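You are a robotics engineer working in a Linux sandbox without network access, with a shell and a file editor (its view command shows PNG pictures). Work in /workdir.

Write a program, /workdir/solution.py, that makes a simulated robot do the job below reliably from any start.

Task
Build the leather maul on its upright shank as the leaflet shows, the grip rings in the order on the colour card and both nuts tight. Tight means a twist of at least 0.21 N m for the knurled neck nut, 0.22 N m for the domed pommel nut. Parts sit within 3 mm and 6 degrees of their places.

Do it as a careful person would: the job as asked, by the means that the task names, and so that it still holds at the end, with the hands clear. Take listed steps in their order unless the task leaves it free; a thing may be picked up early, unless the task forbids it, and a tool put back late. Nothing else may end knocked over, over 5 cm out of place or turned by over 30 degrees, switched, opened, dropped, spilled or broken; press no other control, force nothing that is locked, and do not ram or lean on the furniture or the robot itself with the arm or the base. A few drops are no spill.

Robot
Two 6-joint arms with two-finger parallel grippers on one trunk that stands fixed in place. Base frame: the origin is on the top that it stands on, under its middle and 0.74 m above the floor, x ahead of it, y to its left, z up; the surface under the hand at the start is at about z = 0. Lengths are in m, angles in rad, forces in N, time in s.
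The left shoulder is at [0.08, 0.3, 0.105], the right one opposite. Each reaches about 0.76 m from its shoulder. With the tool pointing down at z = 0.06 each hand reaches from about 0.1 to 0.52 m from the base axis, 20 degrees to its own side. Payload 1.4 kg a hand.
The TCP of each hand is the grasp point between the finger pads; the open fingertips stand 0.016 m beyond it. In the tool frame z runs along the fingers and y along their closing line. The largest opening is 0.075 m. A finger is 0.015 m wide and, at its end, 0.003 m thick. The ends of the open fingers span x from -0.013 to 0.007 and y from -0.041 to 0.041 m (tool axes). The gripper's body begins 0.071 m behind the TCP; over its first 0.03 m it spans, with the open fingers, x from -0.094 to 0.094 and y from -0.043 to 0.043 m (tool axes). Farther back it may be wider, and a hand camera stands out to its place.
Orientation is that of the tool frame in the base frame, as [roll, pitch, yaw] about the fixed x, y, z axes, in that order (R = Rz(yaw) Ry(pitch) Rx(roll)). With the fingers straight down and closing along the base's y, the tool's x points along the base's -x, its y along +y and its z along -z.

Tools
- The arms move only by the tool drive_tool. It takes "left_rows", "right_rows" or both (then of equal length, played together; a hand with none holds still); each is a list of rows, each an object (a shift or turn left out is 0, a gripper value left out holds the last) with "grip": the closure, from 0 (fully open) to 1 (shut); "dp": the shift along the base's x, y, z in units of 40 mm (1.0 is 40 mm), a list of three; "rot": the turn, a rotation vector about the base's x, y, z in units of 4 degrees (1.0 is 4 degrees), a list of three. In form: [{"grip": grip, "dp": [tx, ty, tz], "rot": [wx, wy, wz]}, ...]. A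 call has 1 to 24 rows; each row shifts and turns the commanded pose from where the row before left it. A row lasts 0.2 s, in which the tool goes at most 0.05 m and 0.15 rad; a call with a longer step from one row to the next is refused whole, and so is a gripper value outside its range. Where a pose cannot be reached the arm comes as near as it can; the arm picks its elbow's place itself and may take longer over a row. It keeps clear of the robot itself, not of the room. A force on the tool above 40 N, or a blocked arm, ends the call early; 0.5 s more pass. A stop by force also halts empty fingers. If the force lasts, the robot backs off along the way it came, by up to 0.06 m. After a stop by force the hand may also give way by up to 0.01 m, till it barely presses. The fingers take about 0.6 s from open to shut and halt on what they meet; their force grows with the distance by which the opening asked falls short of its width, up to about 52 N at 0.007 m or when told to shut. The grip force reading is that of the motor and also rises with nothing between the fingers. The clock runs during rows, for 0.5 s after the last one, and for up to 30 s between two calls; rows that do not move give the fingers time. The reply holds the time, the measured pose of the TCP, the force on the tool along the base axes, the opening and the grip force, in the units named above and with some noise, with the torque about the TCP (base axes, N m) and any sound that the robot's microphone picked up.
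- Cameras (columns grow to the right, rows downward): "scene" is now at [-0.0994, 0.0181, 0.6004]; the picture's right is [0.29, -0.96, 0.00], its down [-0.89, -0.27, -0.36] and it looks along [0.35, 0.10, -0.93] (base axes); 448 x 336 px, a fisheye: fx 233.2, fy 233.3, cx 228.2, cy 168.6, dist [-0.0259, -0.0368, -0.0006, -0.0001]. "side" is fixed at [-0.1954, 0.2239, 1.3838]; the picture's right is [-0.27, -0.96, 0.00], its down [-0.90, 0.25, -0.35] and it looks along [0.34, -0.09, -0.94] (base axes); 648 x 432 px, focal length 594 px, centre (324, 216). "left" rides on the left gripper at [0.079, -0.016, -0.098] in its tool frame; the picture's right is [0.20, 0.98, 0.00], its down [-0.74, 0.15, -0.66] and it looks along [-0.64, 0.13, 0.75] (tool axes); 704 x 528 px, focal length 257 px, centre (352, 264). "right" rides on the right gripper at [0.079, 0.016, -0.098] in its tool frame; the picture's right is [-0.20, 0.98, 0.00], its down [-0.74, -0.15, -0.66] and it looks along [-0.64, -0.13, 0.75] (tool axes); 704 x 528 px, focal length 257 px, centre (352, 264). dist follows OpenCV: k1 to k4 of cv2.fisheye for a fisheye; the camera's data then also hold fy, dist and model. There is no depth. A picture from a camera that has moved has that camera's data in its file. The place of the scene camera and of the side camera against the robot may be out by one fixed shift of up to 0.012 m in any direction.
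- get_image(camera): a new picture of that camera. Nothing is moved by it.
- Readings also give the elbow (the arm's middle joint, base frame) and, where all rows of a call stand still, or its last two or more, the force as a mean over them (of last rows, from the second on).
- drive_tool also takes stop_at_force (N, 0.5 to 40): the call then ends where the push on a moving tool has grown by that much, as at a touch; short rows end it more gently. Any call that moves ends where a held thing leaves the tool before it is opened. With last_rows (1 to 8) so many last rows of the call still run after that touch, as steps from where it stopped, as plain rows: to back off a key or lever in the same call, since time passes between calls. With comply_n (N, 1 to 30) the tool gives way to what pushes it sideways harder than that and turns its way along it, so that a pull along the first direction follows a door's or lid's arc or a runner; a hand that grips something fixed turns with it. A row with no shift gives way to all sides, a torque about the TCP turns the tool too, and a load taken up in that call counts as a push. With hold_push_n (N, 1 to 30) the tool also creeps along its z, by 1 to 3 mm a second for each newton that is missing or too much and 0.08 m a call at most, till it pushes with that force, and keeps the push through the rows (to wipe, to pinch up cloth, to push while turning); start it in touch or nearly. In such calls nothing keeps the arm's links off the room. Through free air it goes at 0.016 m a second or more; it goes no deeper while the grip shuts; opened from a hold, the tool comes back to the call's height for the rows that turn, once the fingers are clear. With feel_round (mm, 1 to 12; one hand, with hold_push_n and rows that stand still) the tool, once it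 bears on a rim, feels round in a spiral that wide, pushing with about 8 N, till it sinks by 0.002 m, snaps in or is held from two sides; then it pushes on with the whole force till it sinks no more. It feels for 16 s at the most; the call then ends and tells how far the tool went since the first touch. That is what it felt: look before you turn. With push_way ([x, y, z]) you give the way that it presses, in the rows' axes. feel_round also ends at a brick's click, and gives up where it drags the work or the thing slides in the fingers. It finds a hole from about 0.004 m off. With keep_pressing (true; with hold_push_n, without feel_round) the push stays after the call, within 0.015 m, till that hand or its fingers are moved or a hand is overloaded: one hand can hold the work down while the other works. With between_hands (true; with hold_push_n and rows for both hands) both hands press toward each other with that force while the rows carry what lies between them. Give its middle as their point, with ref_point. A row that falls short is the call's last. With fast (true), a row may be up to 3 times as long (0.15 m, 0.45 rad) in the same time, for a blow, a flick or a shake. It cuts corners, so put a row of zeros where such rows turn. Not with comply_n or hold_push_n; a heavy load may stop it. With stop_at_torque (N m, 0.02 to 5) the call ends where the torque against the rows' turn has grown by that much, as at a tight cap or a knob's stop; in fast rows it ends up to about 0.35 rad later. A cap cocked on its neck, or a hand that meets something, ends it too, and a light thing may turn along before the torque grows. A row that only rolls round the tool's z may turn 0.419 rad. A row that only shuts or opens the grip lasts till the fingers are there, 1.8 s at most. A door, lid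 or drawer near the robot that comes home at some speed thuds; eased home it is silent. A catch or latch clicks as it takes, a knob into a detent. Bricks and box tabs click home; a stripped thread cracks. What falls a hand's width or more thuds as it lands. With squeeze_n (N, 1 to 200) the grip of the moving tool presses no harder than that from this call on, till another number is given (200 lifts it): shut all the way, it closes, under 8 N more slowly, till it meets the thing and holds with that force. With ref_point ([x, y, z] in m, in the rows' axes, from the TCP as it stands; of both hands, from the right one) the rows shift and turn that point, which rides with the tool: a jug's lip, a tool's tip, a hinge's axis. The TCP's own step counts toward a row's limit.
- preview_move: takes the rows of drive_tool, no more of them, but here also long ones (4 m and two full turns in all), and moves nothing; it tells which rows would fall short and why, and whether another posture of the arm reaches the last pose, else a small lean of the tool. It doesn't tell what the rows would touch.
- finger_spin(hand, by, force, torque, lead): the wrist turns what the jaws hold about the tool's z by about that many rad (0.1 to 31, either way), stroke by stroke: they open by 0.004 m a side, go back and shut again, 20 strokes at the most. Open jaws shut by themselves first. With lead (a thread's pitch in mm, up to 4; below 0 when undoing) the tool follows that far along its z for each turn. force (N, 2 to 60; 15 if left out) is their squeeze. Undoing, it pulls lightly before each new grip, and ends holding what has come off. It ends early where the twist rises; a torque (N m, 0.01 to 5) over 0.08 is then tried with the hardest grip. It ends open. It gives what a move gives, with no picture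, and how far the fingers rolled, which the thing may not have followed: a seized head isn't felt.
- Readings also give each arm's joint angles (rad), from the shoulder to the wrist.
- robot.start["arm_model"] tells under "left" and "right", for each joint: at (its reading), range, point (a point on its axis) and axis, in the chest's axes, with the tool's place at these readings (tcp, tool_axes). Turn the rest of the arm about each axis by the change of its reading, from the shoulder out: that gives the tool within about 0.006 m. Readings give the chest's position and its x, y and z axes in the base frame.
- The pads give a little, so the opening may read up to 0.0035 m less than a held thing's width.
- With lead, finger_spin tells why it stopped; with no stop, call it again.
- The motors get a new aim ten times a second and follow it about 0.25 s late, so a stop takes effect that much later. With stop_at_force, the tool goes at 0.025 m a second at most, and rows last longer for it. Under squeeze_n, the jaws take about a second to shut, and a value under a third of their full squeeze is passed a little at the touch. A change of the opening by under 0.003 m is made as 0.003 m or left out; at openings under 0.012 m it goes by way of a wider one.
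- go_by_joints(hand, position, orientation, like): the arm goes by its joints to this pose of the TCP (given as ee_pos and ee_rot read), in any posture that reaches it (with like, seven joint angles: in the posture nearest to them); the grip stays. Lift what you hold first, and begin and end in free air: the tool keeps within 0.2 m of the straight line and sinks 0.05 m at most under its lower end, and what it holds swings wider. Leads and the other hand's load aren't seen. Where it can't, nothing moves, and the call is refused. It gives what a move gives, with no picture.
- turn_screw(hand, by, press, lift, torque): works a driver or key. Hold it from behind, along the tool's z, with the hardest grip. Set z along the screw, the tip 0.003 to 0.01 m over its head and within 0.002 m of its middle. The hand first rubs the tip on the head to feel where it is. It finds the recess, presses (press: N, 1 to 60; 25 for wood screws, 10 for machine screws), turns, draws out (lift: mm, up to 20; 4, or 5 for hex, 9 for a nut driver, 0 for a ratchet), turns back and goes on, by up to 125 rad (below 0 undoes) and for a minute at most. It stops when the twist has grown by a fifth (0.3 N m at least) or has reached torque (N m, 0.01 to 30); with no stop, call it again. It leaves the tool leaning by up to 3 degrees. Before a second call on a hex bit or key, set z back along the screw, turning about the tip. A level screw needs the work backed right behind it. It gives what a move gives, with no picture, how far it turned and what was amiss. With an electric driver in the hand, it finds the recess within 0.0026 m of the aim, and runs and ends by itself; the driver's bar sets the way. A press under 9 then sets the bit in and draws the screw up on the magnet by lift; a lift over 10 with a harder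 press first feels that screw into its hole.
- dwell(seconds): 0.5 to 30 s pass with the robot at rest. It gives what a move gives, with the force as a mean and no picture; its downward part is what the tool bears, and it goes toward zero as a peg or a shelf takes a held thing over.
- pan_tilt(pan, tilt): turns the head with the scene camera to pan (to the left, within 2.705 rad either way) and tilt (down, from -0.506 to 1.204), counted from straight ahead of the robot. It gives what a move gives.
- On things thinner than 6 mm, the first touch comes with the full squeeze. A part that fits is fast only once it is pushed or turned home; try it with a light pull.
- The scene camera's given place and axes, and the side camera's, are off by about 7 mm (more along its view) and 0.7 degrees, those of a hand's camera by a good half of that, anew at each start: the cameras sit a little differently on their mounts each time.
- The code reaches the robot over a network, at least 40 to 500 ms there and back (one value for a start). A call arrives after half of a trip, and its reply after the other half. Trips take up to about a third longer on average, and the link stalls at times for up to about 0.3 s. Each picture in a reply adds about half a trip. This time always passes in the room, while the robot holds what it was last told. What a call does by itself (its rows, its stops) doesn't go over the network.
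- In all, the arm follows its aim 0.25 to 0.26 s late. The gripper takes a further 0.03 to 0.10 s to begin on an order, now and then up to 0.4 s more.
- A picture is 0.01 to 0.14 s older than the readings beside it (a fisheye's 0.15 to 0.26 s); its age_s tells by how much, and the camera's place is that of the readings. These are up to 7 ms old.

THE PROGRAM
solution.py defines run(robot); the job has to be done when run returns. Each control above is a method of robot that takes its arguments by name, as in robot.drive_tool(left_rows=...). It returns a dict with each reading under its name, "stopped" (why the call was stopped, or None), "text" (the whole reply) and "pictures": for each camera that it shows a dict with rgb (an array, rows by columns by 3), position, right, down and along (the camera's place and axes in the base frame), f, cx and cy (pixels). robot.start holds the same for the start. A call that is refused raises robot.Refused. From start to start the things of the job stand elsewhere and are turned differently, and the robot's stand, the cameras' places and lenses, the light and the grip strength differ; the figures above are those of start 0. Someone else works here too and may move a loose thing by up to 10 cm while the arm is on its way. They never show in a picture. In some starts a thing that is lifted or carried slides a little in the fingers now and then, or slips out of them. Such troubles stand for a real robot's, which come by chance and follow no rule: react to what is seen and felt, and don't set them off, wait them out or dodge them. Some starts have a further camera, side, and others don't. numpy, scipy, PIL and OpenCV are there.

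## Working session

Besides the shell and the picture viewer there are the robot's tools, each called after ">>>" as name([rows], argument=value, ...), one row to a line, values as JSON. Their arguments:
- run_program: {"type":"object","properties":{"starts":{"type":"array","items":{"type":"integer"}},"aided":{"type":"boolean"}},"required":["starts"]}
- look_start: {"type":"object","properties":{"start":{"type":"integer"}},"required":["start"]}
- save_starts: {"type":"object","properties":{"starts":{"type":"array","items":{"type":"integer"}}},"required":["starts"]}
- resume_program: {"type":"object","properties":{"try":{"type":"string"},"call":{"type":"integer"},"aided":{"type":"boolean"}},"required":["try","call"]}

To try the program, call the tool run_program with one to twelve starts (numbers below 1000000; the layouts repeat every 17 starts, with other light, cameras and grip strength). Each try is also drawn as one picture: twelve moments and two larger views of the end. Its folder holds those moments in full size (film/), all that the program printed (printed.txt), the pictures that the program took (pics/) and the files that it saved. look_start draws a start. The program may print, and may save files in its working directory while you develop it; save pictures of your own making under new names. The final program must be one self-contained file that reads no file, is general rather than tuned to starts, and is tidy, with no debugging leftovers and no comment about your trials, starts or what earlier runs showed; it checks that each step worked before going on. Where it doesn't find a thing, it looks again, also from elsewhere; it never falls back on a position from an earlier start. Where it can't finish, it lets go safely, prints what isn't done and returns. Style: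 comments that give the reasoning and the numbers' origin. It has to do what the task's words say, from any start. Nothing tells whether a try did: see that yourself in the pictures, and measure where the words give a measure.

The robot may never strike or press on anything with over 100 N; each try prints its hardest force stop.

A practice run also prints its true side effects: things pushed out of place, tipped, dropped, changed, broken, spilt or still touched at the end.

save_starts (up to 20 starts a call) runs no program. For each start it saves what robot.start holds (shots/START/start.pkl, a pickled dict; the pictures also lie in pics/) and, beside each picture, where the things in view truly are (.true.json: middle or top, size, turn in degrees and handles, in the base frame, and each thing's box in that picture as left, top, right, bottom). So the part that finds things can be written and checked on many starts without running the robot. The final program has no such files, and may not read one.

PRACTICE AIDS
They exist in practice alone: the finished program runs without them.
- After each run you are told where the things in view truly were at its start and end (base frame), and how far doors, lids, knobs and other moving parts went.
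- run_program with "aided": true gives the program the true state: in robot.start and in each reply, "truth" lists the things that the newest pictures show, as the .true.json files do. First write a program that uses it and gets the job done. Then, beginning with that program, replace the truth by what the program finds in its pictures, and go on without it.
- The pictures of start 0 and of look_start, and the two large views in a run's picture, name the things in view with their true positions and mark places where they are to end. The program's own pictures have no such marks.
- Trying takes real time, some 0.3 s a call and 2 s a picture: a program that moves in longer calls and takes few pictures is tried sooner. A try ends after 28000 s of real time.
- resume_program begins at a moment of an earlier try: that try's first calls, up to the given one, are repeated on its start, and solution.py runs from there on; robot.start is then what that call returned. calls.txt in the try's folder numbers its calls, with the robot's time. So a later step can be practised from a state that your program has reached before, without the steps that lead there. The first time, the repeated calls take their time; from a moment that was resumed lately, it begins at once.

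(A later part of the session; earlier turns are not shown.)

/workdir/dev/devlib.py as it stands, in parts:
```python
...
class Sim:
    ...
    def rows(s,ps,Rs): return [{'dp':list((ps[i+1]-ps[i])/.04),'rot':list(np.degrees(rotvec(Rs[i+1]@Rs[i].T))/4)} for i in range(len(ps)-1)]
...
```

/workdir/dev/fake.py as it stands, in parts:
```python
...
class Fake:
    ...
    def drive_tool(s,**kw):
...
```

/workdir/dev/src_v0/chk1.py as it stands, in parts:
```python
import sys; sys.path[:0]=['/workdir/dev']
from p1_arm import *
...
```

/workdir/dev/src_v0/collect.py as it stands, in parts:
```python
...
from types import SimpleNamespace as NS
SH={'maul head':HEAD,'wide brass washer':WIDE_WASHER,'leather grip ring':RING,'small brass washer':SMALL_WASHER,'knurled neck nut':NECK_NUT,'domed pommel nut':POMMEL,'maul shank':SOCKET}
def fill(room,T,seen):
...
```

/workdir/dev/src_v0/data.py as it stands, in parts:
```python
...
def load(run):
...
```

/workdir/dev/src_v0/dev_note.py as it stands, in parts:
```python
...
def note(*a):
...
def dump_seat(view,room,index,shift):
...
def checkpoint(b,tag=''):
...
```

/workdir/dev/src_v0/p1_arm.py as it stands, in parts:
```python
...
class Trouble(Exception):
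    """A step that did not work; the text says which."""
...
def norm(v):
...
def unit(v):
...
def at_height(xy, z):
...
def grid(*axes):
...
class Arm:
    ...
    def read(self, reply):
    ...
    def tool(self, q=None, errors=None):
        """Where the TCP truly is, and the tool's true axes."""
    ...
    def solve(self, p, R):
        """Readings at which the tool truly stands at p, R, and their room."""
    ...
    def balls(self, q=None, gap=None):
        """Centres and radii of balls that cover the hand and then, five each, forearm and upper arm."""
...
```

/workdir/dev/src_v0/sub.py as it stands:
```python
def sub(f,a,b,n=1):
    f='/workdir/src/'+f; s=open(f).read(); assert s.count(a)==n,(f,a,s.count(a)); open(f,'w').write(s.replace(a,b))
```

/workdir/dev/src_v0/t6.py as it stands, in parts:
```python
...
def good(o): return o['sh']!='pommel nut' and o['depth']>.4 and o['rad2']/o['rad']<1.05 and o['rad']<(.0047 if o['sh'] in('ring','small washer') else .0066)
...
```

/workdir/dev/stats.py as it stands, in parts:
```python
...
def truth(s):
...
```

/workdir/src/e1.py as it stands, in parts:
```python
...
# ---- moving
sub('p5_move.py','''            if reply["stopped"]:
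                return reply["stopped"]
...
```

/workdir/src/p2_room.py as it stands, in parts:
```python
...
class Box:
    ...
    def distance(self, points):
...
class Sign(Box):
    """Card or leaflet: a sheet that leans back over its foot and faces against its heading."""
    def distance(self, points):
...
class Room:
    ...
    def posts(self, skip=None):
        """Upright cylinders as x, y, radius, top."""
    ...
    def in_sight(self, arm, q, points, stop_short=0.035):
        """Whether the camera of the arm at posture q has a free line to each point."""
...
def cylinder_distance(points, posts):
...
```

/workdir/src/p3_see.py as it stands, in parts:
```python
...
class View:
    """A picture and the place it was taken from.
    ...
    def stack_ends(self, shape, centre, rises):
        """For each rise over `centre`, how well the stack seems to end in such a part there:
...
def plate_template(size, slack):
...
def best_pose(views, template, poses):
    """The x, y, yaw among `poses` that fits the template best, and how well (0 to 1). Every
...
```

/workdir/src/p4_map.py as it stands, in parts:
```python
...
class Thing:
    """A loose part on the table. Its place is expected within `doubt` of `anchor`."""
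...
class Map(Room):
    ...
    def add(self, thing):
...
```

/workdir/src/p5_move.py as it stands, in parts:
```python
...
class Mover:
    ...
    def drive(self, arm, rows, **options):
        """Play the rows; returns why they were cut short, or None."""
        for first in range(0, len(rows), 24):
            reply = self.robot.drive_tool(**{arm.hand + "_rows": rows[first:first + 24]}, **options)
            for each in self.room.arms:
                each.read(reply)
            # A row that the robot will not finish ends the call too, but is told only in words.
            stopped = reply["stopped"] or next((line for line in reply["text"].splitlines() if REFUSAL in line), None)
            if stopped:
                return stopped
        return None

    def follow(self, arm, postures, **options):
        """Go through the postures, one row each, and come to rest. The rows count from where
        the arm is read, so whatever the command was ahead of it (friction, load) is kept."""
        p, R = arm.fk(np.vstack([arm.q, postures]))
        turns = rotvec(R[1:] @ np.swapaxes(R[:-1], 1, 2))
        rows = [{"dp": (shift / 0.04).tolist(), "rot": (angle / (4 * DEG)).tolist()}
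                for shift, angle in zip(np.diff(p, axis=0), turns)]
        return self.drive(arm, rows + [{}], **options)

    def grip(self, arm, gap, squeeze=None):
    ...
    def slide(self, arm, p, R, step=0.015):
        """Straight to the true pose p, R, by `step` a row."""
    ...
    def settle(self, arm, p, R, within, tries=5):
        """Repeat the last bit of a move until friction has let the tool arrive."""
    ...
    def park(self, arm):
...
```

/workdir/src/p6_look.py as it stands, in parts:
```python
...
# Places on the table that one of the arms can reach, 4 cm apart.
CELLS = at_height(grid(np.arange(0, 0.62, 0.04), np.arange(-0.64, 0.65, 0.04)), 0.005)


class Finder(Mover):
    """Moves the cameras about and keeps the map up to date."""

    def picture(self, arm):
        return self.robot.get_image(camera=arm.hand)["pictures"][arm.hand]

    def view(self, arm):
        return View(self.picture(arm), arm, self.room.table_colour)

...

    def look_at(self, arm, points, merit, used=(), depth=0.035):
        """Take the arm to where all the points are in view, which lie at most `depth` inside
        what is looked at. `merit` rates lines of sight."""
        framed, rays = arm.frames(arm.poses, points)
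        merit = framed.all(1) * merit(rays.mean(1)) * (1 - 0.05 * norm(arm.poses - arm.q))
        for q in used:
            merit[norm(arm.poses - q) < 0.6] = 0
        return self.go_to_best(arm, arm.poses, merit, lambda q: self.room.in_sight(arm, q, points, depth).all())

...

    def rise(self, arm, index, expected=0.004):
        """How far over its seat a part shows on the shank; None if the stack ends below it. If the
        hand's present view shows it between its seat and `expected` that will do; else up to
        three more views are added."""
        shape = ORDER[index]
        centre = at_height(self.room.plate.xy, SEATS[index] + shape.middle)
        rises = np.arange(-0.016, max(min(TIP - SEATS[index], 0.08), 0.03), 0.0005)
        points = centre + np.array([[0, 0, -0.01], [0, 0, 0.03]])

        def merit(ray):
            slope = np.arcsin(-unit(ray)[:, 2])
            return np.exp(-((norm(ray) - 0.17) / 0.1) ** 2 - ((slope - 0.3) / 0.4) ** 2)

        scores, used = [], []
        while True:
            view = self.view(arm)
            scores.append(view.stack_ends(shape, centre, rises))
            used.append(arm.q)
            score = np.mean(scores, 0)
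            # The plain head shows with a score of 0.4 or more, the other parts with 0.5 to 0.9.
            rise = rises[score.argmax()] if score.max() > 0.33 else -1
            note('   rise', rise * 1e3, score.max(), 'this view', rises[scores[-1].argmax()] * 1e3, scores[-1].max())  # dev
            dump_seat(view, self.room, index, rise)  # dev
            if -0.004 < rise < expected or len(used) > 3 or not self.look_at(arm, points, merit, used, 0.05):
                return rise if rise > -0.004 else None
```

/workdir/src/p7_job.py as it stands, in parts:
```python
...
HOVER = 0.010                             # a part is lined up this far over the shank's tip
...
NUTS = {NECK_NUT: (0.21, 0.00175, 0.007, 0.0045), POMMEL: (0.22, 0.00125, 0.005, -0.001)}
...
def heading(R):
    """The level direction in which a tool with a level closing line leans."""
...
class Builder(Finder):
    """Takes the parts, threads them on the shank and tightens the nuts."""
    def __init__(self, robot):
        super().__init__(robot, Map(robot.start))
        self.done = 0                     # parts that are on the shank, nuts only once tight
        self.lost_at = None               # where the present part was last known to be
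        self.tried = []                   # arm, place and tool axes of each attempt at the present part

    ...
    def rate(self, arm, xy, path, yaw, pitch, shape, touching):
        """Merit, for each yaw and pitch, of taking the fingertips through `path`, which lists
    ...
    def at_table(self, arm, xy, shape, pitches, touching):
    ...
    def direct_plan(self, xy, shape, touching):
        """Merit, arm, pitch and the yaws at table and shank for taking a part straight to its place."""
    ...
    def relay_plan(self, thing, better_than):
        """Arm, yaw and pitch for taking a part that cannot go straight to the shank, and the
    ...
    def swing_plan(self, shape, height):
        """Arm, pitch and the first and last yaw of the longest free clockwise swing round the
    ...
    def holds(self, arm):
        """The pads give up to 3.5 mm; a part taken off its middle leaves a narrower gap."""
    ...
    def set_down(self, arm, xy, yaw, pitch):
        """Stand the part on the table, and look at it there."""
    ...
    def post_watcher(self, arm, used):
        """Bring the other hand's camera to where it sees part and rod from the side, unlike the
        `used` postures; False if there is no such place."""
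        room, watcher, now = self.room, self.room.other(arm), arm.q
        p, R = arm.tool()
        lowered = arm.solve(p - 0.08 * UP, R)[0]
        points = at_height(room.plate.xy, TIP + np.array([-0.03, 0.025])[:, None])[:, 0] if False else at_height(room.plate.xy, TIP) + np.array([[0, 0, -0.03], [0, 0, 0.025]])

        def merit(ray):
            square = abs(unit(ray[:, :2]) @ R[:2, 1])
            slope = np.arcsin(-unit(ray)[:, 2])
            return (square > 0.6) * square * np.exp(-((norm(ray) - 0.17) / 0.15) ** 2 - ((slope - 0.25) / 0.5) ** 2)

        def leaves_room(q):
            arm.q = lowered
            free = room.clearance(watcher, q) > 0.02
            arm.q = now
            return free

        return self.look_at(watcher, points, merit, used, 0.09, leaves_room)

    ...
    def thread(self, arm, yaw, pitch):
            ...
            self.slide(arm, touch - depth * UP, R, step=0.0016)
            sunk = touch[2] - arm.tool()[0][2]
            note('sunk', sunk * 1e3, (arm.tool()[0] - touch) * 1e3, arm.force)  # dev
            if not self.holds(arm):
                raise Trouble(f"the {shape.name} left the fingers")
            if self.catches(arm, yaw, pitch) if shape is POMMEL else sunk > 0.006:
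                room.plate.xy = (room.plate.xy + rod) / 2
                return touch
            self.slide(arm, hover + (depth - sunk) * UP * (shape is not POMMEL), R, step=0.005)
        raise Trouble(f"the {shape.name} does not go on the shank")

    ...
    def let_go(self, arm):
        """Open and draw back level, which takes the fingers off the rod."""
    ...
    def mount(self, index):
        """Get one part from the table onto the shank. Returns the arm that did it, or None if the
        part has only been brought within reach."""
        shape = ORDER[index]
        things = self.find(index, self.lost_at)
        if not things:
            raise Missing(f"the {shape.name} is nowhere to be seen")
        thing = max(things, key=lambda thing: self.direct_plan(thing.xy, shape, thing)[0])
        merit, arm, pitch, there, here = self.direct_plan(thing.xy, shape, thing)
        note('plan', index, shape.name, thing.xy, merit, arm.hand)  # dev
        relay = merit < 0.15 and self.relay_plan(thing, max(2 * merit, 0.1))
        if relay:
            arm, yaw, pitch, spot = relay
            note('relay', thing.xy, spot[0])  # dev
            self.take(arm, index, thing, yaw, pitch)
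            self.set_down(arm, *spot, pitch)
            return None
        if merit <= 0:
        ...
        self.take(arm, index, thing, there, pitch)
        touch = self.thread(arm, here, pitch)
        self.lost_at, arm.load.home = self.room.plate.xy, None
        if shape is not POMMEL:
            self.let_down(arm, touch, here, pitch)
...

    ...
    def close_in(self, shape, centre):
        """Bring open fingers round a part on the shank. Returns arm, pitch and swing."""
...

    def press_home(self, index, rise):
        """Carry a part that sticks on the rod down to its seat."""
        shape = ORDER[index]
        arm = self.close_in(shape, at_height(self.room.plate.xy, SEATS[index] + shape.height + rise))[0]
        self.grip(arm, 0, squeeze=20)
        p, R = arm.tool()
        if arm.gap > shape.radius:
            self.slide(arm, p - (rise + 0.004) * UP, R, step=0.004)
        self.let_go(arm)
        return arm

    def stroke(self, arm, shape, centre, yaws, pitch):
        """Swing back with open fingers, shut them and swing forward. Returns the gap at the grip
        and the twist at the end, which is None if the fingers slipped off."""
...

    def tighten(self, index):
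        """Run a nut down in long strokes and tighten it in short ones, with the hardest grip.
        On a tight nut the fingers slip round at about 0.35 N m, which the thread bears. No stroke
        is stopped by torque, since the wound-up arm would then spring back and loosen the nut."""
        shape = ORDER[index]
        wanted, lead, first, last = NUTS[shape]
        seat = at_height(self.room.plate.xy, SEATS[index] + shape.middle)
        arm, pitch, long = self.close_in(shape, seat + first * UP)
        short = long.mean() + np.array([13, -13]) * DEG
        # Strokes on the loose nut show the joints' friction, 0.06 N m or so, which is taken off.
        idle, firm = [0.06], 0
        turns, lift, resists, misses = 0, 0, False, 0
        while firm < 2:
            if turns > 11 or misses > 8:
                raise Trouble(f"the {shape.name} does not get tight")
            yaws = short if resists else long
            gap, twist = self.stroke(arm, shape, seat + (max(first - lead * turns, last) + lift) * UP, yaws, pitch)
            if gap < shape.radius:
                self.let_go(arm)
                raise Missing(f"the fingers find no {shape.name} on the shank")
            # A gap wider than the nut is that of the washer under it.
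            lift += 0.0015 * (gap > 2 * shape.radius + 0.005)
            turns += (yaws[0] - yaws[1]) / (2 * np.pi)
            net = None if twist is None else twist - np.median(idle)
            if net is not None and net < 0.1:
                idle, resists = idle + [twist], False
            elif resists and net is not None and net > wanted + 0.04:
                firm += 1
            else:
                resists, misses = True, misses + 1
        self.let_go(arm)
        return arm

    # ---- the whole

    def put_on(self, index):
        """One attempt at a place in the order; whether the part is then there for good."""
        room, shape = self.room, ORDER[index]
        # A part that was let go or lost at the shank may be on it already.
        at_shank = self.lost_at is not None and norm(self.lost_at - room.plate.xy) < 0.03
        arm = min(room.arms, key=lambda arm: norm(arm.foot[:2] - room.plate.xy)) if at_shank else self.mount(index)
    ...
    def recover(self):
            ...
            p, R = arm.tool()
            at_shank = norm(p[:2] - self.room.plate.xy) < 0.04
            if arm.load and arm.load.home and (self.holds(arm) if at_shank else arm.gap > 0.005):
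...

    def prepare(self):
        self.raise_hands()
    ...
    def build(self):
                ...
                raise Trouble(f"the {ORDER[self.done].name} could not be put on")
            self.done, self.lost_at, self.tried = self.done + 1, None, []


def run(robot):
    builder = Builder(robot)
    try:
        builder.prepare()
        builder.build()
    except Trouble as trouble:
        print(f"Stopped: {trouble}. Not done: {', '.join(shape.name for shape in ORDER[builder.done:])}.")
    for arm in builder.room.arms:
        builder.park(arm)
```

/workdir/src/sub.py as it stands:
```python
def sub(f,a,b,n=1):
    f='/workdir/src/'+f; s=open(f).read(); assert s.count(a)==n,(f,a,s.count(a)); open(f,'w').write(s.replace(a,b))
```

```bash
cd /workdir/src; cat > e2.py <<'E'
from sub import sub
def between(f,a,b,new):
    s=open(f).read(); i=s.index(a); j=s.index(b,i) if b else len(s); open(f,'w').write(s[:i]+new+s[j:])
sub('p7_job.py',"at_height(room.plate.xy, TIP + np.array([-0.03, 0.025])[:, None])[:, 0] if False else ","")
sub('p6_look.py','''    def look_at(self, arm, points, merit, used=(), depth=0.035):
        """Take the arm to where all the points are in view, which lie at most `depth` inside
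        what is looked at. `merit` rates lines of sight."""''','''    def look_at(self, arm, points, merit, used=(), depth=0.035, allowed=lambda q: True):
        """Take the arm to where all the points are in view, which lie at most `depth` inside
        what is looked at, and away from the `used` postures. `merit` rates lines of sight."""''')
sub('p6_look.py','lambda q: self.room.in_sight(arm, q, points, depth).all())','lambda q: self.room.in_sight(arm, q, points, depth).all() and allowed(q))')
between('p6_look.py','    def rise(self',None,'''    def rise(self, index, arm):
        """How far over its seat a part shows on the shank; None if the stack ends below it. It is
        enough if `arm`, which has just left the part, sees it seated; else more views are added."""
        room, shape = self.room, ORDER[index]
        centre = at_height(room.plate.xy, SEATS[index] + shape.middle)
        rises = np.arange(-0.016, np.clip(TIP - SEATS[index], 0.03, 0.08), 0.0005)
        points = centre + np.array([[0, 0, -0.01], [0, 0, 0.03]])

        def merit(ray):
            slope = np.arcsin(-unit(ray)[:, 2])
            return np.exp(-((norm(ray) - 0.17) / 0.1) ** 2 - ((slope - 0.3) / 0.4) ** 2)

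        scores, used, rise = [], {each: [] for each in room.arms}, -1
        for k, viewer in enumerate([arm] + 2 * sorted(room.arms, key=lambda each: norm(each.foot - centre))):
            if viewer and (k == 0 or self.look_at(viewer, points, merit, used[viewer], 0.05)):
                used[viewer].append(viewer.q)
                view = self.view(viewer)
                scores.append(view.stack_ends(shape, centre, rises))
                score = np.mean(scores, 0)
                # The plain head shows with a score of 0.4 or more, the other parts with 0.5 to 0.9.
                rise = rises[score.argmax()] if score.max() > 0.33 else -1
                note('   rise', rise * 1e3, score.max(), 'this view', rises[scores[-1].argmax()] * 1e3, scores[-1].max())  # dev
                dump_seat(view, room, index, rise)  # dev
                if abs(rise) < SEATED:
                    break
        return rise if rise > -SEATED else None
''')
sub('p6_look.py','''class Finder(Mover):''','''SEATED = 0.004        # a part on its seat shows within 2 mm of it, and the next one 8 mm or more off


class Finder(Mover):''')
sub('p6_look.py','''np.arange(-0.64, 0.65, 0.04)), 0.005)


''','''np.arange(-0.64, 0.65, 0.04)), 0.005)
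''')
sub('p7_job.py','''            self.slide(arm, hover + (depth - sunk) * UP * (shape is not POMMEL), R, step=0.005)
''','''            self.slide(arm, hover, R, step=0.005)
''')
sub('p7_job.py','''        self.tried = []                   # arm''','''        self.maybe_on = False             # whether it was let go or lost over the shank
        self.tried = []                   # arm''')
sub('p7_job.py','''            raise Missing(f"the {shape.name} is nowhere to be seen")''','''            self.maybe_on = True
            raise Trouble(f"the {shape.name} is nowhere to be seen")''')
sub('p7_job.py','''        self.lost_at, arm.load.home = self.room.plate.xy, None
''','''        self.maybe_on = True
''')
between('p7_job.py','    def press_home(','    def stroke(','''    def press_home(self, index, rise):
        """Carry a part that sticks on the rod down to its seat; False if the fingers find only the rod."""
        shape = ORDER[index]
        arm = self.close_in(shape, at_height(self.room.plate.xy, SEATS[index] + shape.height + rise))[0]
        self.grip(arm, 0, squeeze=20)
        p, R = arm.tool()
        found = arm.gap > shape.radius
        if found:
            self.slide(arm, p - (rise + 0.004) * UP, R, step=0.004)
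        self.let_go(arm)
        return found

''')
between('p7_job.py','    def tighten(','    def prepare(','''    def tighten(self, index):
        """Run a nut down in long strokes and tighten it in short ones, with the hardest grip.
        On a tight nut the fingers slip round at about 0.35 N m, which the thread bears. No stroke
        is stopped by torque, since the wound-up arm would then spring back and loosen the nut."""
        shape = ORDER[index]
        wanted, lead, first, last = NUTS[shape]
        seat = at_height(self.room.plate.xy, SEATS[index] + shape.middle)
        arm, pitch, long = self.close_in(shape, seat + first * UP)
        short = long.mean() + np.array([13, -13]) * DEG
        # Strokes on the loose nut show the joints' friction, 0.06 N m or so, which is taken off.
        loose, tight, turns, lift = [0.06], [], 0, 0
        while turns < 11 and len(tight) < 9 and sum(twist > wanted + 0.04 for twist in tight[1:]) < 2:
            yaws = short if tight else long
            gap, twist = self.stroke(arm, shape, seat + (max(first - lead * turns, last) + lift) * UP, yaws, pitch)
            turns += (yaws[0] - yaws[1]) / (2 * np.pi)
            if gap < shape.radius:
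                self.let_go(arm)
                self.not_on(index)
            # A gap wider than the nut is that of the washer under it.
            lift += 0.0015 * (gap > 2 * shape.radius + 0.005)
            if twist is not None and twist < np.median(loose) + 0.1:
                loose, tight = loose + [twist], []
            else:
                tight.append(0 if twist is None else twist - np.median(loose))
        self.let_go(arm)
        if sum(twist > wanted for twist in tight[1:]) < 2:
            raise Trouble(f"the {shape.name} does not get tight")
        return arm

    # ---- the whole

    def not_on(self, index):
        self.room.built, self.maybe_on, self.lost_at = SEATS[index], False, self.room.plate.xy
        raise Trouble(f"the {ORDER[index].name} is not on the shank")

    def put_on(self, index):
        """One attempt at a place in the order; whether the part is then there for good."""
        shape = ORDER[index]
        arm = None if self.maybe_on else self.mount(index)
        if not self.maybe_on:
            return False
        self.room.built = SEATS[index + 1]
        if shape in NUTS:
            checkpoint(self, 'tighten')  # dev
            # Gap and twist tell that a nut is on and tight; a picture adds whether it is down.
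            rise = self.rise(index, self.tighten(index))
            if rise is not None and rise > SEATED:
                print(f"The {shape.name} is tight, but seems to stand {1000 * rise:.0f} mm over its seat.")
            return True
        rise = self.rise(index, arm)
        if rise is None:
            self.not_on(index)
        if rise > SEATED and self.press_home(index, rise):
            raise Trouble(f"the {shape.name} stuck {1000 * rise:.0f} mm over its seat")
        return True

    def recover(self):
        """After a fault: get the hands empty and out of the way, an empty one first. A part that
        is not yet on the rod goes back to where it was taken."""
        for arm in sorted(self.room.arms, key=lambda arm: bool(arm.load)):
            p, R = arm.tool()
            at_shank = norm(p[:2] - self.room.plate.xy) < 0.04
            if arm.load and not self.maybe_on and (self.holds(arm) if at_shank else arm.gap > 0.005):
                if at_shank:
                    over = at_height(p, max(p[2], TIP + HOVER + arm.load.shape.middle - (R @ arm.load.centre)[2]))
                    self.settle(arm, over, R, 0.003)
                    self.slide(arm, over - 0.07 * heading(R), R)
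                self.set_down(arm, *arm.load.home)
            else:
                if arm.load:
                    arm.load, self.lost_at, self.maybe_on = None, p[:2], at_shank
                if at_shank:
                    self.let_go(arm)
                self.grip(arm, FULL_GAP)
                if p[2] < 0.06:
                    self.slide(arm, at_height(p, 0.08), R)
            self.park(arm)

''')
sub('p7_job.py','''self.done, self.lost_at, self.tried = self.done + 1, None, []''','''self.done, self.lost_at, self.maybe_on, self.tried = self.done + 1, None, False, []''')
between('p7_job.py','def run(robot)',None,'''def run(robot):
    builder = Builder(robot)
    try:
        builder.prepare()
        builder.build()
    except Trouble as trouble:
        print(f"Stopped: {trouble}. Not done: {', '.join(shape.name for shape in ORDER[builder.done:])}.")
    for _ in range(3):
        try:
            return builder.recover()
        except Trouble as trouble:
            print(f"While clearing the hands: {trouble}.")
''')
sub('p7_job.py','at_shank = norm(p[:2] - self.room.plate.xy) < 0.04','at_shank = bool(self.room.plate) and norm(p[:2] - self.room.plate.xy) < 0.04')
sub('p5_move.py','''            reply = self.robot.drive_tool(**{arm.hand + "_rows": rows[first:first + 24]}, **options)
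''','''            try:
                reply = self.robot.drive_tool(**{arm.hand + "_rows": rows[first:first + 24]}, **options)
            except self.robot.Refused as refusal:
                raise Trouble(f"a move of the {arm.hand} arm was refused ({refusal})") from None
''')
sub('p5_move.py','''    def follow(self, arm, postures, **options):''','''    def follow(self, arm, postures):''')
sub('p5_move.py','''rows + [{}], **options)''','''rows + [{}])''')
sub('p5_move.py','REFUSAL','FELL_SHORT') if 0 else None
s=open('p5_move.py').read().replace('REFUSAL','FELL_SHORT'); open('p5_move.py','w').write(s)
E
python3 e2.py; export OMP_NUM_THREADS=1; cat > t27.py <<'E'
# offline planner test on all layouts, from the truth
import sys,glob,pickle,json,time
from p7_job import *
import dev_note; dev_note.QUIET[0]=True
SH={'maul head':HEAD,'wide brass washer':WIDE_WASHER,'leather grip ring':RING,'small brass washer':SMALL_WASHER,'knurled neck nut':NECK_NUT,'domed pommel nut':POMMEL}
sys.path.insert(0,'/workdir/dev'); import stats
class Rb: pass
for n in (map(int,sys.argv[1:]) if len(sys.argv)>1 else range(17)):
    r=Rb(); r.start=pickle.load(open(f'/workdir/shots/{n}/start.pkl','rb')); b=Builder(r); room=b.room; room.doubt=0; T=stats.truth(n); T=list(T.values()) if isinstance(T,dict) else T
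    for t in T:
        xy=np.array(t['centre'][:2])
        if t['name'] in SH: room.add(Thing(xy,SH[t['name']],.001))
        elif 'shank' in t['name']: room.plate=Box(xy,0,PLATE)
        elif 'card' in t['name']: room.card=Sign(xy,(t['yaw']+90)*DEG,CARD_SIZE)
        elif 'leaflet' in t['name']: room.leaflet=Sign(xy,(t['yaw']+90)*DEG,LEAFLET_SIZE)
    out=[]; t0=time.time()
    for t in sorted(room.things,key=lambda t:ORDER.index(t.shape)):
        room.built=SEATS[ORDER.index(t.shape)]
        m,arm,pitch,a,c=b.direct_plan(t.xy,t.shape,t); s=f'{t.shape.name[0]}{arm.hand[0].upper()}{m:.1f}'
        if m<.15:
            rp=b.relay_plan(t,max(2*m,.1)); s+=('>'+rp[0].hand[0].upper()+f'{b.at_table(rp[0],t.xy,t.shape,[rp[2]],t)[1][0]:.1f}') if rp else f'>NONE{t.xy}'
        out.append(s)
    room.things=[]
    for i in(2,13):
        room.built=SEATS[i+1]; arm,p,y=b.swing_plan(ORDER[i],SEATS[i]+ORDER[i].middle+NUTS[ORDER[i]][2]); out.append(f'|{arm.hand[0]}{p/DEG:.0f}/{(y[0]-y[1])/DEG:.0f}')
    print(n,room.plate.xy,len(out)-2,' '.join(out),f'{time.time()-t0:.0f}s',flush=True)
E
python3 t27.py
```

```text
Traceback (most recent call last):
  File "/workdir/src/t27.py", line 19, in <module>
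    m,arm,pitch,a,c=b.direct_plan(t.xy,t.shape,t); s=f'{t.shape.name[0]}{arm.hand[0].upper()}{m:.1f}'
                    ~~~~~~~~~~~~~^^^^^^^^^^^^^^^^
  File "/workdir/src/p7_job.py", line 95, in direct_plan
    here, thread = self.at_shank(arm, shape, pitches)
                   ~~~~~~~~~~~~~^^^^^^^^^^^^^^^^^^^^^
  File "/workdir/src/p7_job.py", line 88, in at_shank
    return self.best_yaws(arm, self.room.plate.xy, path, pitches, shape, self.room.plate)
                               ^^^^^^^^^^^^^^^^^^
AttributeError: 'NoneType' object has no attribute 'xy'
```

```bash
cd /workdir/src; cat ../dev/stats.py | head -30; ls ../shots/0 ../shots/0/pics; python3 -c "
import sys; sys.path.insert(0,'/workdir/dev'); import stats
for n in range(17):
    T=stats.truth(n); print(n,len(T),[t['name'] for t in (T.values() if isinstance(T,dict) else T) if 'ring' not in t['name']])" | cut -c1-200
```

```text
import json,glob,pickle,numpy as np,cv2
from mont import *
def truth(s):
    T={}
    for f in glob.glob(f'/workdir/shots/{s}/pics/*.true.json'):
        for t in json.load(open(f))['things']:
            T[(t['name'],tuple(t['centre']))]=t
    return list(T.values())
if __name__=='__main__':
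  ims=[]
  for s in range(17):
    d=load(s); T=truth(s)
    print(s,len(T),list(d['pictures']),'L',d['left_ee_pos'],d['left_ee_rot'],'R',d['right_ee_pos'],d['right_ee_rot'],d['head pan, tilt'],d['chest position'], d['arm_model']['left']['point'][0])
    im=np.full((400,480,3),255,np.uint8)
    P=lambda x,y:(int(240-y*400),int(340-x*400))
    for y in(.3,-.3): cv2.circle(im,P(.06,y),16,(0,0,0),-1)
    cv2.circle(im,P(0,0),3,(0,0,0),-1)
    for t in T:
        c=t['centre'];sz=t['size']
        if t['name'] in('colour card','leaflet'):
            a=np.radians(t['yaw']);u=np.array([np.cos(a),np.sin(a)]);v=np.array([-u[1],u[0]])
            pts=[P(*(np.array(c[:2])+i*u*sz[0]/2+j*v*sz[1]/2)) for i,j in((1,1),(1,-1),(-1,-1),(-1,1))]
            cv2.polylines(im,[np.array(pts)],True,(0,0,255),1)
            print('    ',t['name'],c,sz,t['yaw'])
        else:
            col={'maul head':(128,128,128),'wide brass washer':(200,200,0),'small brass washer':(255,150,0),'knurled neck nut':(0,0,255),'domed pommel nut':(255,0,255)}.get(t['name'],(150,70,30))
            cv2.circle(im,P(c[0],c[1]),int(sz[0]*200),col,-1)
    cv2.putText(im,str(s),(5,25),0,.8,(0,0,0));cv2.rectangle(im,(0,0),(479,399),(0,0,0))
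    ims.append(im)
  save('lay.png',mont(ims,4))
../shots/0:
pics
start.pkl

../shots/0/pics:
000_left.json
000_left.png
000_left.true.json
000_right.json
000_right.png
000_right.true.json
000_scene.json
000_scene.png
000_scene.true.json
000_side.json
000_side.png
000_side.true.json
0 16 ['maul head', 'wide brass washer', 'small brass washer', 'knurled neck nut', 'domed pommel nut', 'colour card', 'leaflet']
1 16 ['maul head', 'wide brass washer', 'small brass washer', 'knurled neck nut', 'domed pommel nut', 'colour card', 'leaflet']
2 16 ['maul head', 'wide brass washer', 'small brass washer', 'knurled neck nut', 'domed pommel nut', 'colour card', 'leaflet']
3 16 ['maul head', 'wide brass washer', 'small brass washer', 'knurled neck nut', 'domed pommel nut', 'leaflet', 'colour card']
4 16 ['maul head', 'wide brass washer', 'small brass washer', 'knurled neck nut', 'domed pommel nut', 'maul shank', 'colour card']
5 16 ['maul head', 'wide brass washer', 'small brass washer', 'knurled neck nut', 'domed pommel nut', 'leaflet', 'colour card']
6 16 ['maul head', 'wide brass washer', 'small brass washer', 'knurled neck nut', 'domed pommel nut', 'colour card', 'leaflet']
7 16 ['maul head', 'wide brass washer', 'small brass washer', 'knurled neck nut', 'domed pommel nut', 'leaflet', 'colour card']
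8 16 ['maul head', 'wide brass washer', 'small brass washer', 'knurled neck nut', 'domed pommel nut', 'maul shank', 'colour card']
9 16 ['maul head', 'wide brass washer', 'small brass washer', 'knurled neck nut', 'domed pommel nut', 'colour card', 'leaflet']
10 16 ['maul head', 'wide brass washer', 'small brass washer', 'knurled neck nut', 'domed pommel nut', 'leaflet', 'colour card']
11 16 ['maul head', 'wide brass washer', 'small brass washer', 'knurled neck nut', 'domed pommel nut', 'leaflet', 'colour card']
12 16 ['maul head', 'wide brass washer', 'small brass washer', 'knurled neck nut', 'domed pommel nut', 'leaflet', 'colour card']
13 16 ['maul head', 'wide brass washer', 'small brass washer', 'knurled neck nut', 'domed pommel nut', 'maul shank', 'leaflet']
14 16 ['maul head', 'wide brass washer', 'small brass washer', 'knurled neck nut', 'domed pommel nut', 'maul shank', 'colour card']
15 16 ['maul head', 'wide brass washer', 'small brass washer', 'knurled neck nut', 'domed pommel nut', 'colour card', 'leaflet']
16 16 ['maul head', 'wide brass washer', 'small brass washer', 'knurled neck nut', 'domed pommel nut', 'leaflet', 'maul shank']
```

```bash
cd /workdir/src; export OMP_NUM_THREADS=1; python3 - <<'E'
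from sub import sub
sub('t27.py',"    out=[]; t0","""    if not room.plate:
        v=View(r.start['pictures']['scene']); p,s=best_pose([v],plate_template(PLATE,.008),grid(np.arange(.2,.45,.008),np.arange(-.3,.31,.008),np.arange(-90,90,15)*DEG)); room.plate=Box(p[:2],p[2],PLATE)
    out=[]; t0""")
E
python3 t27.py
```

```text
0 [0.28 0.07] 14 hR1.0 wL0.9 nL0.9 rR0.9 rL0.9 rL0.9 rL0.8 rL0.8 rL0.3 rR0.8 rL0.9 rL0.9 sL-0.1>R0.3 pR0.6 |l55/110 |l55/110 1s
1 [0.28 0.03] 14 hL0.9 wL0.9 nR0.9 rR0.9 rR0.9 rL0.9 rL0.9 rL0.9 rR0.9 rR0.9 rR0.9 rL0.9 sR0.8 pR0.6 |l55/110 |l55/110 1s
2 [0.34 0.  ] 14 hR0.9 wL0.9 nL0.9 rL0.9 rR-0.1>L0.5 rL0.9 rL0.9 rL0.8 rL0.9 rL0.9 rR-0.4>NONE[ 0.4  -0.04] rL0.9 sR0.9 pR0.6 |l55/110 |l55/110 1s
3 [0.35 0.01] 14 hL1.0 wL0.9 nL0.9 rL0.9 rL0.8 rL0.9 rL0.9 rL0.9 rL0.8 rR0.7 rR0.9 rR0.9 sL0.9 pR0.6 |l55/110 |l55/110 1s
4 [0.33 0.21] 14 hL0.9 wL0.8 nL0.3 rL0.8 rL0.8 rL0.8 rL0.8 rL0.8 rL0.8 rL0.8 rL0.8 rL0.8 sL0.8 pL0.1>NONE[ 0.14 -0.05] |l55/110 |l55/100 5s
5 [0.34 0.01] 14 hR1.0 wR0.9 nR0.1>L0.6 rL0.9 rL0.9 rR0.9 rL0.9 rL0.9 rR0.9 rL0.9 rL0.9 rR0.9 sR0.9 pL0.6 |l55/110 |l55/110 1s
6 [0.33 0.  ] 14 hR1.0 wL0.9 nR0.9 rR0.9 rL0.9 rR0.9 rR0.9 rL0.9 rR0.9 rR0.8 rR0.9 rL0.9 sR0.9 pL0.6 |l55/110 |l55/110 1s
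7 [0.34 0.01] 14 hL1.0 wL0.9 nR0.8 rL0.9 rL0.9 rR0.9 rL0.1>L0.1 rL0.9 rR0.9 rR0.8 rL0.9 rL0.9 sL0.9 pL0.6 |l55/110 |l55/110 1s
8 [ 0.33 -0.19] 14 hR1.0 wR0.8 nR0.8 rR0.6 rR0.8 rR0.8 rR0.8 rR0.8 rR0.8 rR0.8 rR0.8 rR0.8 sR0.8 pR0.2 |r55/110 |r55/105 0s
9 [0.34 0.02] 14 hL1.0 wL0.9 nR0.9 rR0.9 rL0.3 rR-0.2>L0.2 rR0.7 rL0.9 rR0.9 rL0.9 rL0.9 rL0.9 sL0.9 pL0.6 |l55/110 |l55/110 1s
10 [0.3  0.06] 14 hL1.0 wL0.9 nL0.9 rL0.9 rL0.8 rR0.9 rL0.9 rR0.9 rL0.9 rL0.9 rL0.9 rR0.7 sR0.9 pR0.6 |l55/110 |l55/110 1s
11 [0.34 0.01] 14 hR1.0 wL0.9 nL0.6 rR0.8 rL0.9 rL0.9 rL0.9 rL0.9 rR0.9 rL0.9 rR0.9 rL0.9 sR0.8 pL-0.1>L0.2 |l55/110 |l55/110 1s
12 [0.34 0.01] 14 hL1.0 wL0.9 nR0.9 rL-0.9>R0.3 rL0.9 rL0.9 rR0.9 rL0.6 rL0.9 rR0.8 rR0.9 rL0.4 sL0.9 pL0.7 |l55/110 |l55/110 1s
13 [ 0.33 -0.19] 14 hR1.0 wR0.8 nR0.8 rR0.4 rR0.8 rR0.8 rR0.6 rR0.8 rR0.7 rR0.8 rR0.8 rR0.8 sR0.8 pR0.2 |r55/110 |r55/105 0s
14 [0.33 0.21] 14 hL1.0 wL0.8 nL0.8 rL0.7 rL0.8 rL0.8 rL0.8 rL0.8 rL0.8 rL0.8 rL0.8 rL0.8 sL0.8 pL0.1>NONE[0.35 0.06] |l55/110 |l55/100 6s
15 [0.32 0.  ] 14 hR1.0 wL0.9 nR0.9 rL0.9 rL0.9 rR0.9 rL0.9 rL0.9 rL0.9 rL0.9 rR0.9 rL0.9 sR0.9 pL0.6 |l55/110 |l55/110 1s
16 [ 0.28 -0.14] 14 hR1.0 wL0.7 nR0.7 rR0.7 rL0.7 rR0.7 rR0.7 rR0.7 rR0.0>R0.7 rL0.7 rL0.6 rR0.7 sL0.5 pR-0.0>NONE[ 0.27 -0.51] |r55/110 |l55/110 8s
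```

```bash
cd /workdir/src; export OMP_NUM_THREADS=1; cat > t28.py <<'E'
import sys; sys.argv=sys.argv[:1]+['4']
exec(open('t27.py').read().split('    out=[]')[0])
np.set_printoptions(precision=2,suppress=True,linewidth=220)
room.things=[]; room.built=SEATS[13]; print(room.arms[0].limits/DEG)
for xy,arm in(((.33,.21),room.arms[0]),((.28,-.14),room.arms[1]),((.33,.01),room.arms[1])):
  room.plate.xy=np.array(xy); room.card=room.leaflet=None
  for pitch in (30,35,40,45):
    aside=np.arange(-84,85,14)*DEG; yaws=np.arctan2(*(room.plate.xy-arm.foot[:2])[::-1])+aside; P=np.full(len(yaws),pitch*DEG); on=TIP+.003
    for nm,path in(('behind',(0.07,on+.02,0)),('hover',(0,on+.015,0)),('back',(0.07,on,0))):
        print(xy,pitch,f'{nm:7s}',b.rate(arm,room.plate.xy,[path],yaws,P,POMMEL,room.plate))
E
python3 t28.py
```

```text
[[-173.  148.]
 [ -88.  118.]
 [   2.  175.]
 [ -88.   88.]
 [ -88.   88.]
 [-118.  118.]]
(0.33, 0.21) 30 behind  [-2.2  -1.56 -0.96 -0.4   0.08  0.41  0.53  0.42  0.1  -0.37 -0.92 -1.53 -2.17]
(0.33, 0.21) 30 hover   [-1.49 -0.87 -0.27  0.24  0.63  0.87  0.95  0.87  0.64  0.26 -0.24 -0.83 -1.45]
(0.33, 0.21) 30 back    [-1.79 -1.19 -0.62 -0.08  0.38  0.7   0.81  0.71  0.4  -0.05 -0.58 -1.16 -1.75]
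(0.33, 0.21) 35 behind  [-2.39 -1.67 -0.96 -0.3   0.29  0.7   0.85  0.71  0.32 -0.26 -0.92 -1.63 -2.35]
(0.33, 0.21) 35 hover   [-1.59 -0.84 -0.12  0.5   0.97  1.    1.    1.    0.99  0.53 -0.09 -0.8  -1.54]
(0.33, 0.21) 35 back    [-1.98 -1.3  -0.63  0.02  0.58  0.98  1.    0.99  0.61  0.05 -0.59 -1.26 -1.94]
(0.33, 0.21) 40 behind  [-2.61 -1.8  -1.   -0.22  0.48  0.98  1.    1.    0.52 -0.18 -0.96 -1.75 -2.56]
(0.33, 0.21) 40 hover   [-1.71 -0.85  0.01  0.76  1.    1.    1.    1.    1.    0.79  0.05 -0.8  -1.66]
(0.33, 0.21) 40 back    [-2.19 -1.44 -0.67  0.09  0.77  1.    1.    1.    0.8   0.13 -0.63 -1.39 -2.15]
(0.33, 0.21) 45 behind  [-2.83 -1.96 -1.08 -0.18  0.66  1.    1.    1.    0.7  -0.12 -1.03 -1.91 -2.78]
(0.33, 0.21) 45 hover   [-1.87 -0.89  0.12  1.    1.    1.    1.    1.    1.    1.    0.17 -0.83 -1.81]
(0.33, 0.21) 45 back    [-2.42 -1.6  -0.75  0.13  0.94  1.    1.    1.    0.98  0.18 -0.7  -1.55 -2.37]
(0.28, -0.14) 30 behind  [-2.13 -1.54 -0.97 -0.44  0.02  0.33  0.44  0.3  -0.03 -0.5  -1.04 -1.61 -2.19]
(0.28, -0.14) 30 hover   [-1.42 -0.83 -0.25  0.24  0.61  0.83  0.9   0.82  0.58  0.19 -0.31 -0.89 -1.5 ]
(0.28, -0.14) 30 back    [-1.73 -1.18 -0.64 -0.13  0.31  0.62  0.72  0.59  0.27 -0.18 -0.7  -1.25 -1.79]
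(0.28, -0.14) 35 behind  [-2.32 -1.65 -0.99 -0.36  0.21  0.61  0.75  0.57  0.15 -0.43 -1.07 -1.73 -2.39]
(0.28, -0.14) 35 hover   [-1.52 -0.81 -0.12  0.49  0.94  1.    1.    1.    0.9   0.43 -0.18 -0.89 -1.6 ]
(0.28, -0.14) 35 back    [-1.92 -1.3  -0.67 -0.05  0.49  0.88  1.    0.85  0.44 -0.12 -0.74 -1.37 -1.99]
(0.28, -0.14) 40 behind  [-2.52 -1.79 -1.05 -0.31  0.38  0.88  1.    0.84  0.31 -0.39 -1.14 -1.88 -2.6 ]
(0.28, -0.14) 40 hover   [-1.64 -0.82  0.    0.73  1.    1.    1.    1.    1.    0.67 -0.08 -0.92 -1.74]
(0.28, -0.14) 40 back    [-2.13 -1.44 -0.72 -0.    0.66  1.    1.    1.    0.59 -0.09 -0.81 -1.52 -2.21]
(0.28, -0.14) 45 behind  [-2.75 -1.96 -1.14 -0.29  0.53  1.    1.    1.    0.44 -0.39 -1.25 -2.05 -2.83]
(0.28, -0.14) 45 hover   [-1.8  -0.87  0.1   0.96  1.    1.    1.    1.    1.    0.89  0.   -0.98 -1.91]
(0.28, -0.14) 45 back    [-2.36 -1.61 -0.82  0.01  0.8   1.    1.    1.    0.72 -0.09 -0.92 -1.7  -2.44]
(0.33, 0.01) 30 behind  [-2.8  -2.47 -1.1  -0.15  0.47  0.83  0.95  0.82  0.44 -0.21 -1.18 -2.52 -2.85]
(0.33, 0.01) 30 hover   [-2.47 -2.03 -0.95 -0.1   0.43  0.73  0.83  0.72  0.41 -0.14 -1.02 -2.08 -2.52]
(0.33, 0.01) 30 back    [-2.7  -1.95 -0.59  0.25  0.83  1.    1.    1.    0.8   0.2  -0.65 -2.11 -2.75]
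(0.33, 0.01) 35 behind  [-2.92 -2.51 -0.84  0.19  0.89  1.    1.    1.    0.86  0.13 -0.93 -2.57 -2.98]
(0.33, 0.01) 35 hover   [-2.54 -2.01 -0.44  0.44  1.    1.    1.    1.    1.    0.4  -0.51 -2.06 -2.6 ]
(0.33, 0.01) 35 back    [-2.82 -1.81 -0.38  0.57  1.    1.    1.    1.    1.    0.51 -0.46 -1.95 -2.87]
(0.33, 0.01) 40 behind  [-3.07 -2.58 -0.62  0.52  1.    1.    1.    1.    1.    0.46 -0.72 -2.65 -3.14]
(0.33, 0.01) 40 hover   [-2.63 -1.55 -0.03  0.93  1.    1.    1.    1.    1.    0.89 -0.1  -1.73 -2.7 ]
(0.33, 0.01) 40 back    [-2.96 -1.73 -0.2   0.88  1.    1.    1.    1.    1.    0.82 -0.28 -1.88 -3.03]
(0.33, 0.01) 45 behind  [-3.24 -2.67 -0.43  0.85  1.    1.    1.    1.    1.    0.78 -0.54 -2.76 -3.32]
(0.33, 0.01) 45 hover   [-2.74 -1.22  0.34  1.    1.    1.    1.    1.    1.    1.    0.26 -1.37 -2.83]
(0.33, 0.01) 45 back    [-3.13 -1.7  -0.03  1.    1.    1.    1.    1.    1.    1.   -0.13 -1.86 -3.21]
```

```bash
cd /workdir/src; export OMP_NUM_THREADS=1; cat > t29.py <<'E'
import sys; sys.argv=sys.argv[:1]+['2']
exec(open('t27.py').read().split('    out=[]')[0])
np.set_printoptions(precision=2,suppress=True,linewidth=220)
names=['f0','f1','f2','f3','f4']*2+['b0','b1','b2','b3','b4','b5','cam']+['fore%d'%i for i in range(5)]+['up%d'%i for i in range(5)]
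room.plate.xy=np.array([.33,.01]); print(room.plate.yaw/DEG,room.leaflet.xy,room.leaflet.yaw/DEG,room.card.xy)
t=min(room.things,key=lambda t:norm(t.xy-[.4,-.04]))
for built in (.102,.19):
  room.built=built
  for arm in room.arms:
    print(built,arm.hand,b.at_table(arm,t.xy,RING,np.r_[35*DEG,ANY_SLANTS],t)[1])
arm=room.arms[1]; room.built=.102
for pitch in (30,10,-10):
  for aside in np.arange(-84,85,21):
    yaw=np.arctan2(*(t.xy-arm.foot[:2])[::-1])+aside*DEG; R=aim(yaw,pitch*DEG); s=''
    for z in(.003,.063):
        q,rm=arm.solve(at_height(t.xy,z)-R@FINGERTIPS,R); c,r=arm.balls(q,.052)
        d={'post':cylinder_distance(c,room.posts(t))-r,'leaf':room.leaflet.distance(c)-r,'plate':room.plate.distance(c)-r}
        s+=f' | room {rm:.2f} '+' '.join(f'{k} {v.min()*1e3:.0f} {names[v.argmin()]}' for k,v in d.items())
    print(pitch,aside,s)
E
python3 t29.py
```

```text
0.0 [ 0.59 -0.22] 0.0 [0.54 0.27]
0.102 left [-0.52 -0.5   0.2  -0.09 -0.56 -1.12 -1.12 -1.12]
0.102 right [-0.32 -0.34 -0.17  0.23 -0.07  0.16  0.06 -0.2 ]
0.19 left [-0.52 -0.5  -0.28 -0.09 -0.56 -1.12 -1.12 -1.12]
0.19 right [-0.32 -0.34 -0.25  0.23 -0.07 -0.    0.06 -0.2 ]
30 -84  | room 0.42 post -27 b5 leaf 59 f0 plate 0 f0 | room 0.20 post -11 b5 leaf 84 f0 plate 53 f0
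30 -63  | room 0.72 post -29 b5 leaf 67 f0 plate 9 f1 | room 0.50 post -12 b5 leaf 92 f0 plate 55 f0
30 -42  | room 0.96 post -15 b5 leaf 77 f0 plate 15 f1 | room 0.74 post -2 b5 leaf 100 f0 plate 58 f0
30 -21  | room 1.11 post -15 f3 leaf 71 f0 plate 8 f1 | room 0.89 post 11 f2 leaf 95 f0 plate 55 f0
30 0  | room 1.16 post -10 f3 leaf 62 f0 plate 0 f0 | room 0.94 post 8 f2 leaf 87 f0 plate 53 f0
30 21  | room 1.11 post -10 f4 leaf 56 f0 plate -7 f0 | room 0.89 post 11 f2 leaf 81 f0 plate 52 f0
30 42  | room 0.96 post -6 f4 leaf 52 f1 plate -8 f0 | room 0.74 post 18 f1 leaf 78 f0 plate 52 f0
30 63  | room 0.71 post 5 f4 leaf 50 f1 plate -8 f0 | room 0.49 post 27 f0 leaf 78 f0 plate 52 f0
30 84  | room 0.42 post 19 f4 leaf 40 cam plate -6 f0 | room 0.19 post 36 f0 leaf 70 cam plate 52 f0
10 -84  | room 0.43 post -11 cam leaf 51 f4 plate 2 f0 | room 0.20 post 7 cam leaf 81 f4 plate 53 f0
10 -63  | room 0.49 post -24 cam leaf 55 f4 plate 12 f0 | room 0.26 post -18 cam leaf 85 f4 plate 55 f0
10 -42  | room 0.54 post -12 cam leaf 64 f4 plate 21 f0 | room 0.31 post 3 cam leaf 94 f4 plate 59 f0
10 -21  | room 0.57 post 5 f3 leaf 58 f4 plate 11 f0 | room 0.35 post 21 f1 leaf 88 f4 plate 55 f0
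10 0  | room 0.58 post -4 f3 leaf 52 f4 plate 2 f0 | room 0.36 post 14 f1 leaf 82 f4 plate 52 f0
10 21  | room 0.57 post -5 f3 leaf 51 f4 plate -6 f0 | room 0.35 post 10 f2 leaf 80 f0 plate 52 f0
10 42  | room 0.54 post -17 f4 leaf 51 f1 plate -9 f0 | room 0.31 post 9 f4 leaf 78 f0 plate 51 f0
10 63  | room 0.49 post -21 f4 leaf 52 f1 plate -9 f0 | room 0.26 post 5 f4 leaf 78 f0 plate 51 f0
10 84  | room 0.42 post -10 f4 leaf 55 f1 plate -8 f0 | room 0.20 post -3 b2 leaf 82 f0 plate 52 f0
-10 -84  | room 0.35 post 12 cam leaf 28 f4 plate 4 f0 | room 0.13 post 13 cam leaf 58 f4 plate 52 f0
-10 -63  | room 0.19 post -4 cam leaf 21 b2 plate 14 f0 | room -0.06 post -4 cam leaf 51 b2 plate 55 f0
-10 -42  | room 0.03 post -1 cam leaf 21 b2 plate 23 f0 | room -0.33 post -0 cam leaf 53 b2 plate 55 f0
-10 -21  | room -0.15 post 15 f1 leaf 20 b3 plate 13 f0 | room -0.35 post 18 f1 leaf 58 b3 plate 44 f0
-10 0  | room -0.31 post 10 f3 leaf 27 b3 plate 1 f0 | room -0.35 post 5 f2 leaf 66 b3 plate 42 f0
-10 21  | room -0.15 post -2 f3 leaf 32 f4 plate -5 f0 | room -0.35 post -1 f2 leaf 69 f4 plate 44 f0
-10 42  | room 0.03 post -11 f4 leaf 44 f4 plate -9 f0 | room -0.33 post 2 f2 leaf 76 f4 plate 49 f0
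-10 63  | room 0.19 post -24 f4 leaf 52 f1 plate -9 f0 | room -0.06 post -9 f4 leaf 78 f0 plate 50 f0
-10 84  | room 0.35 post -28 b2 leaf 58 f0 plate -9 f0 | room 0.13 post -19 b2 leaf 82 f0 plate 50 f0
```

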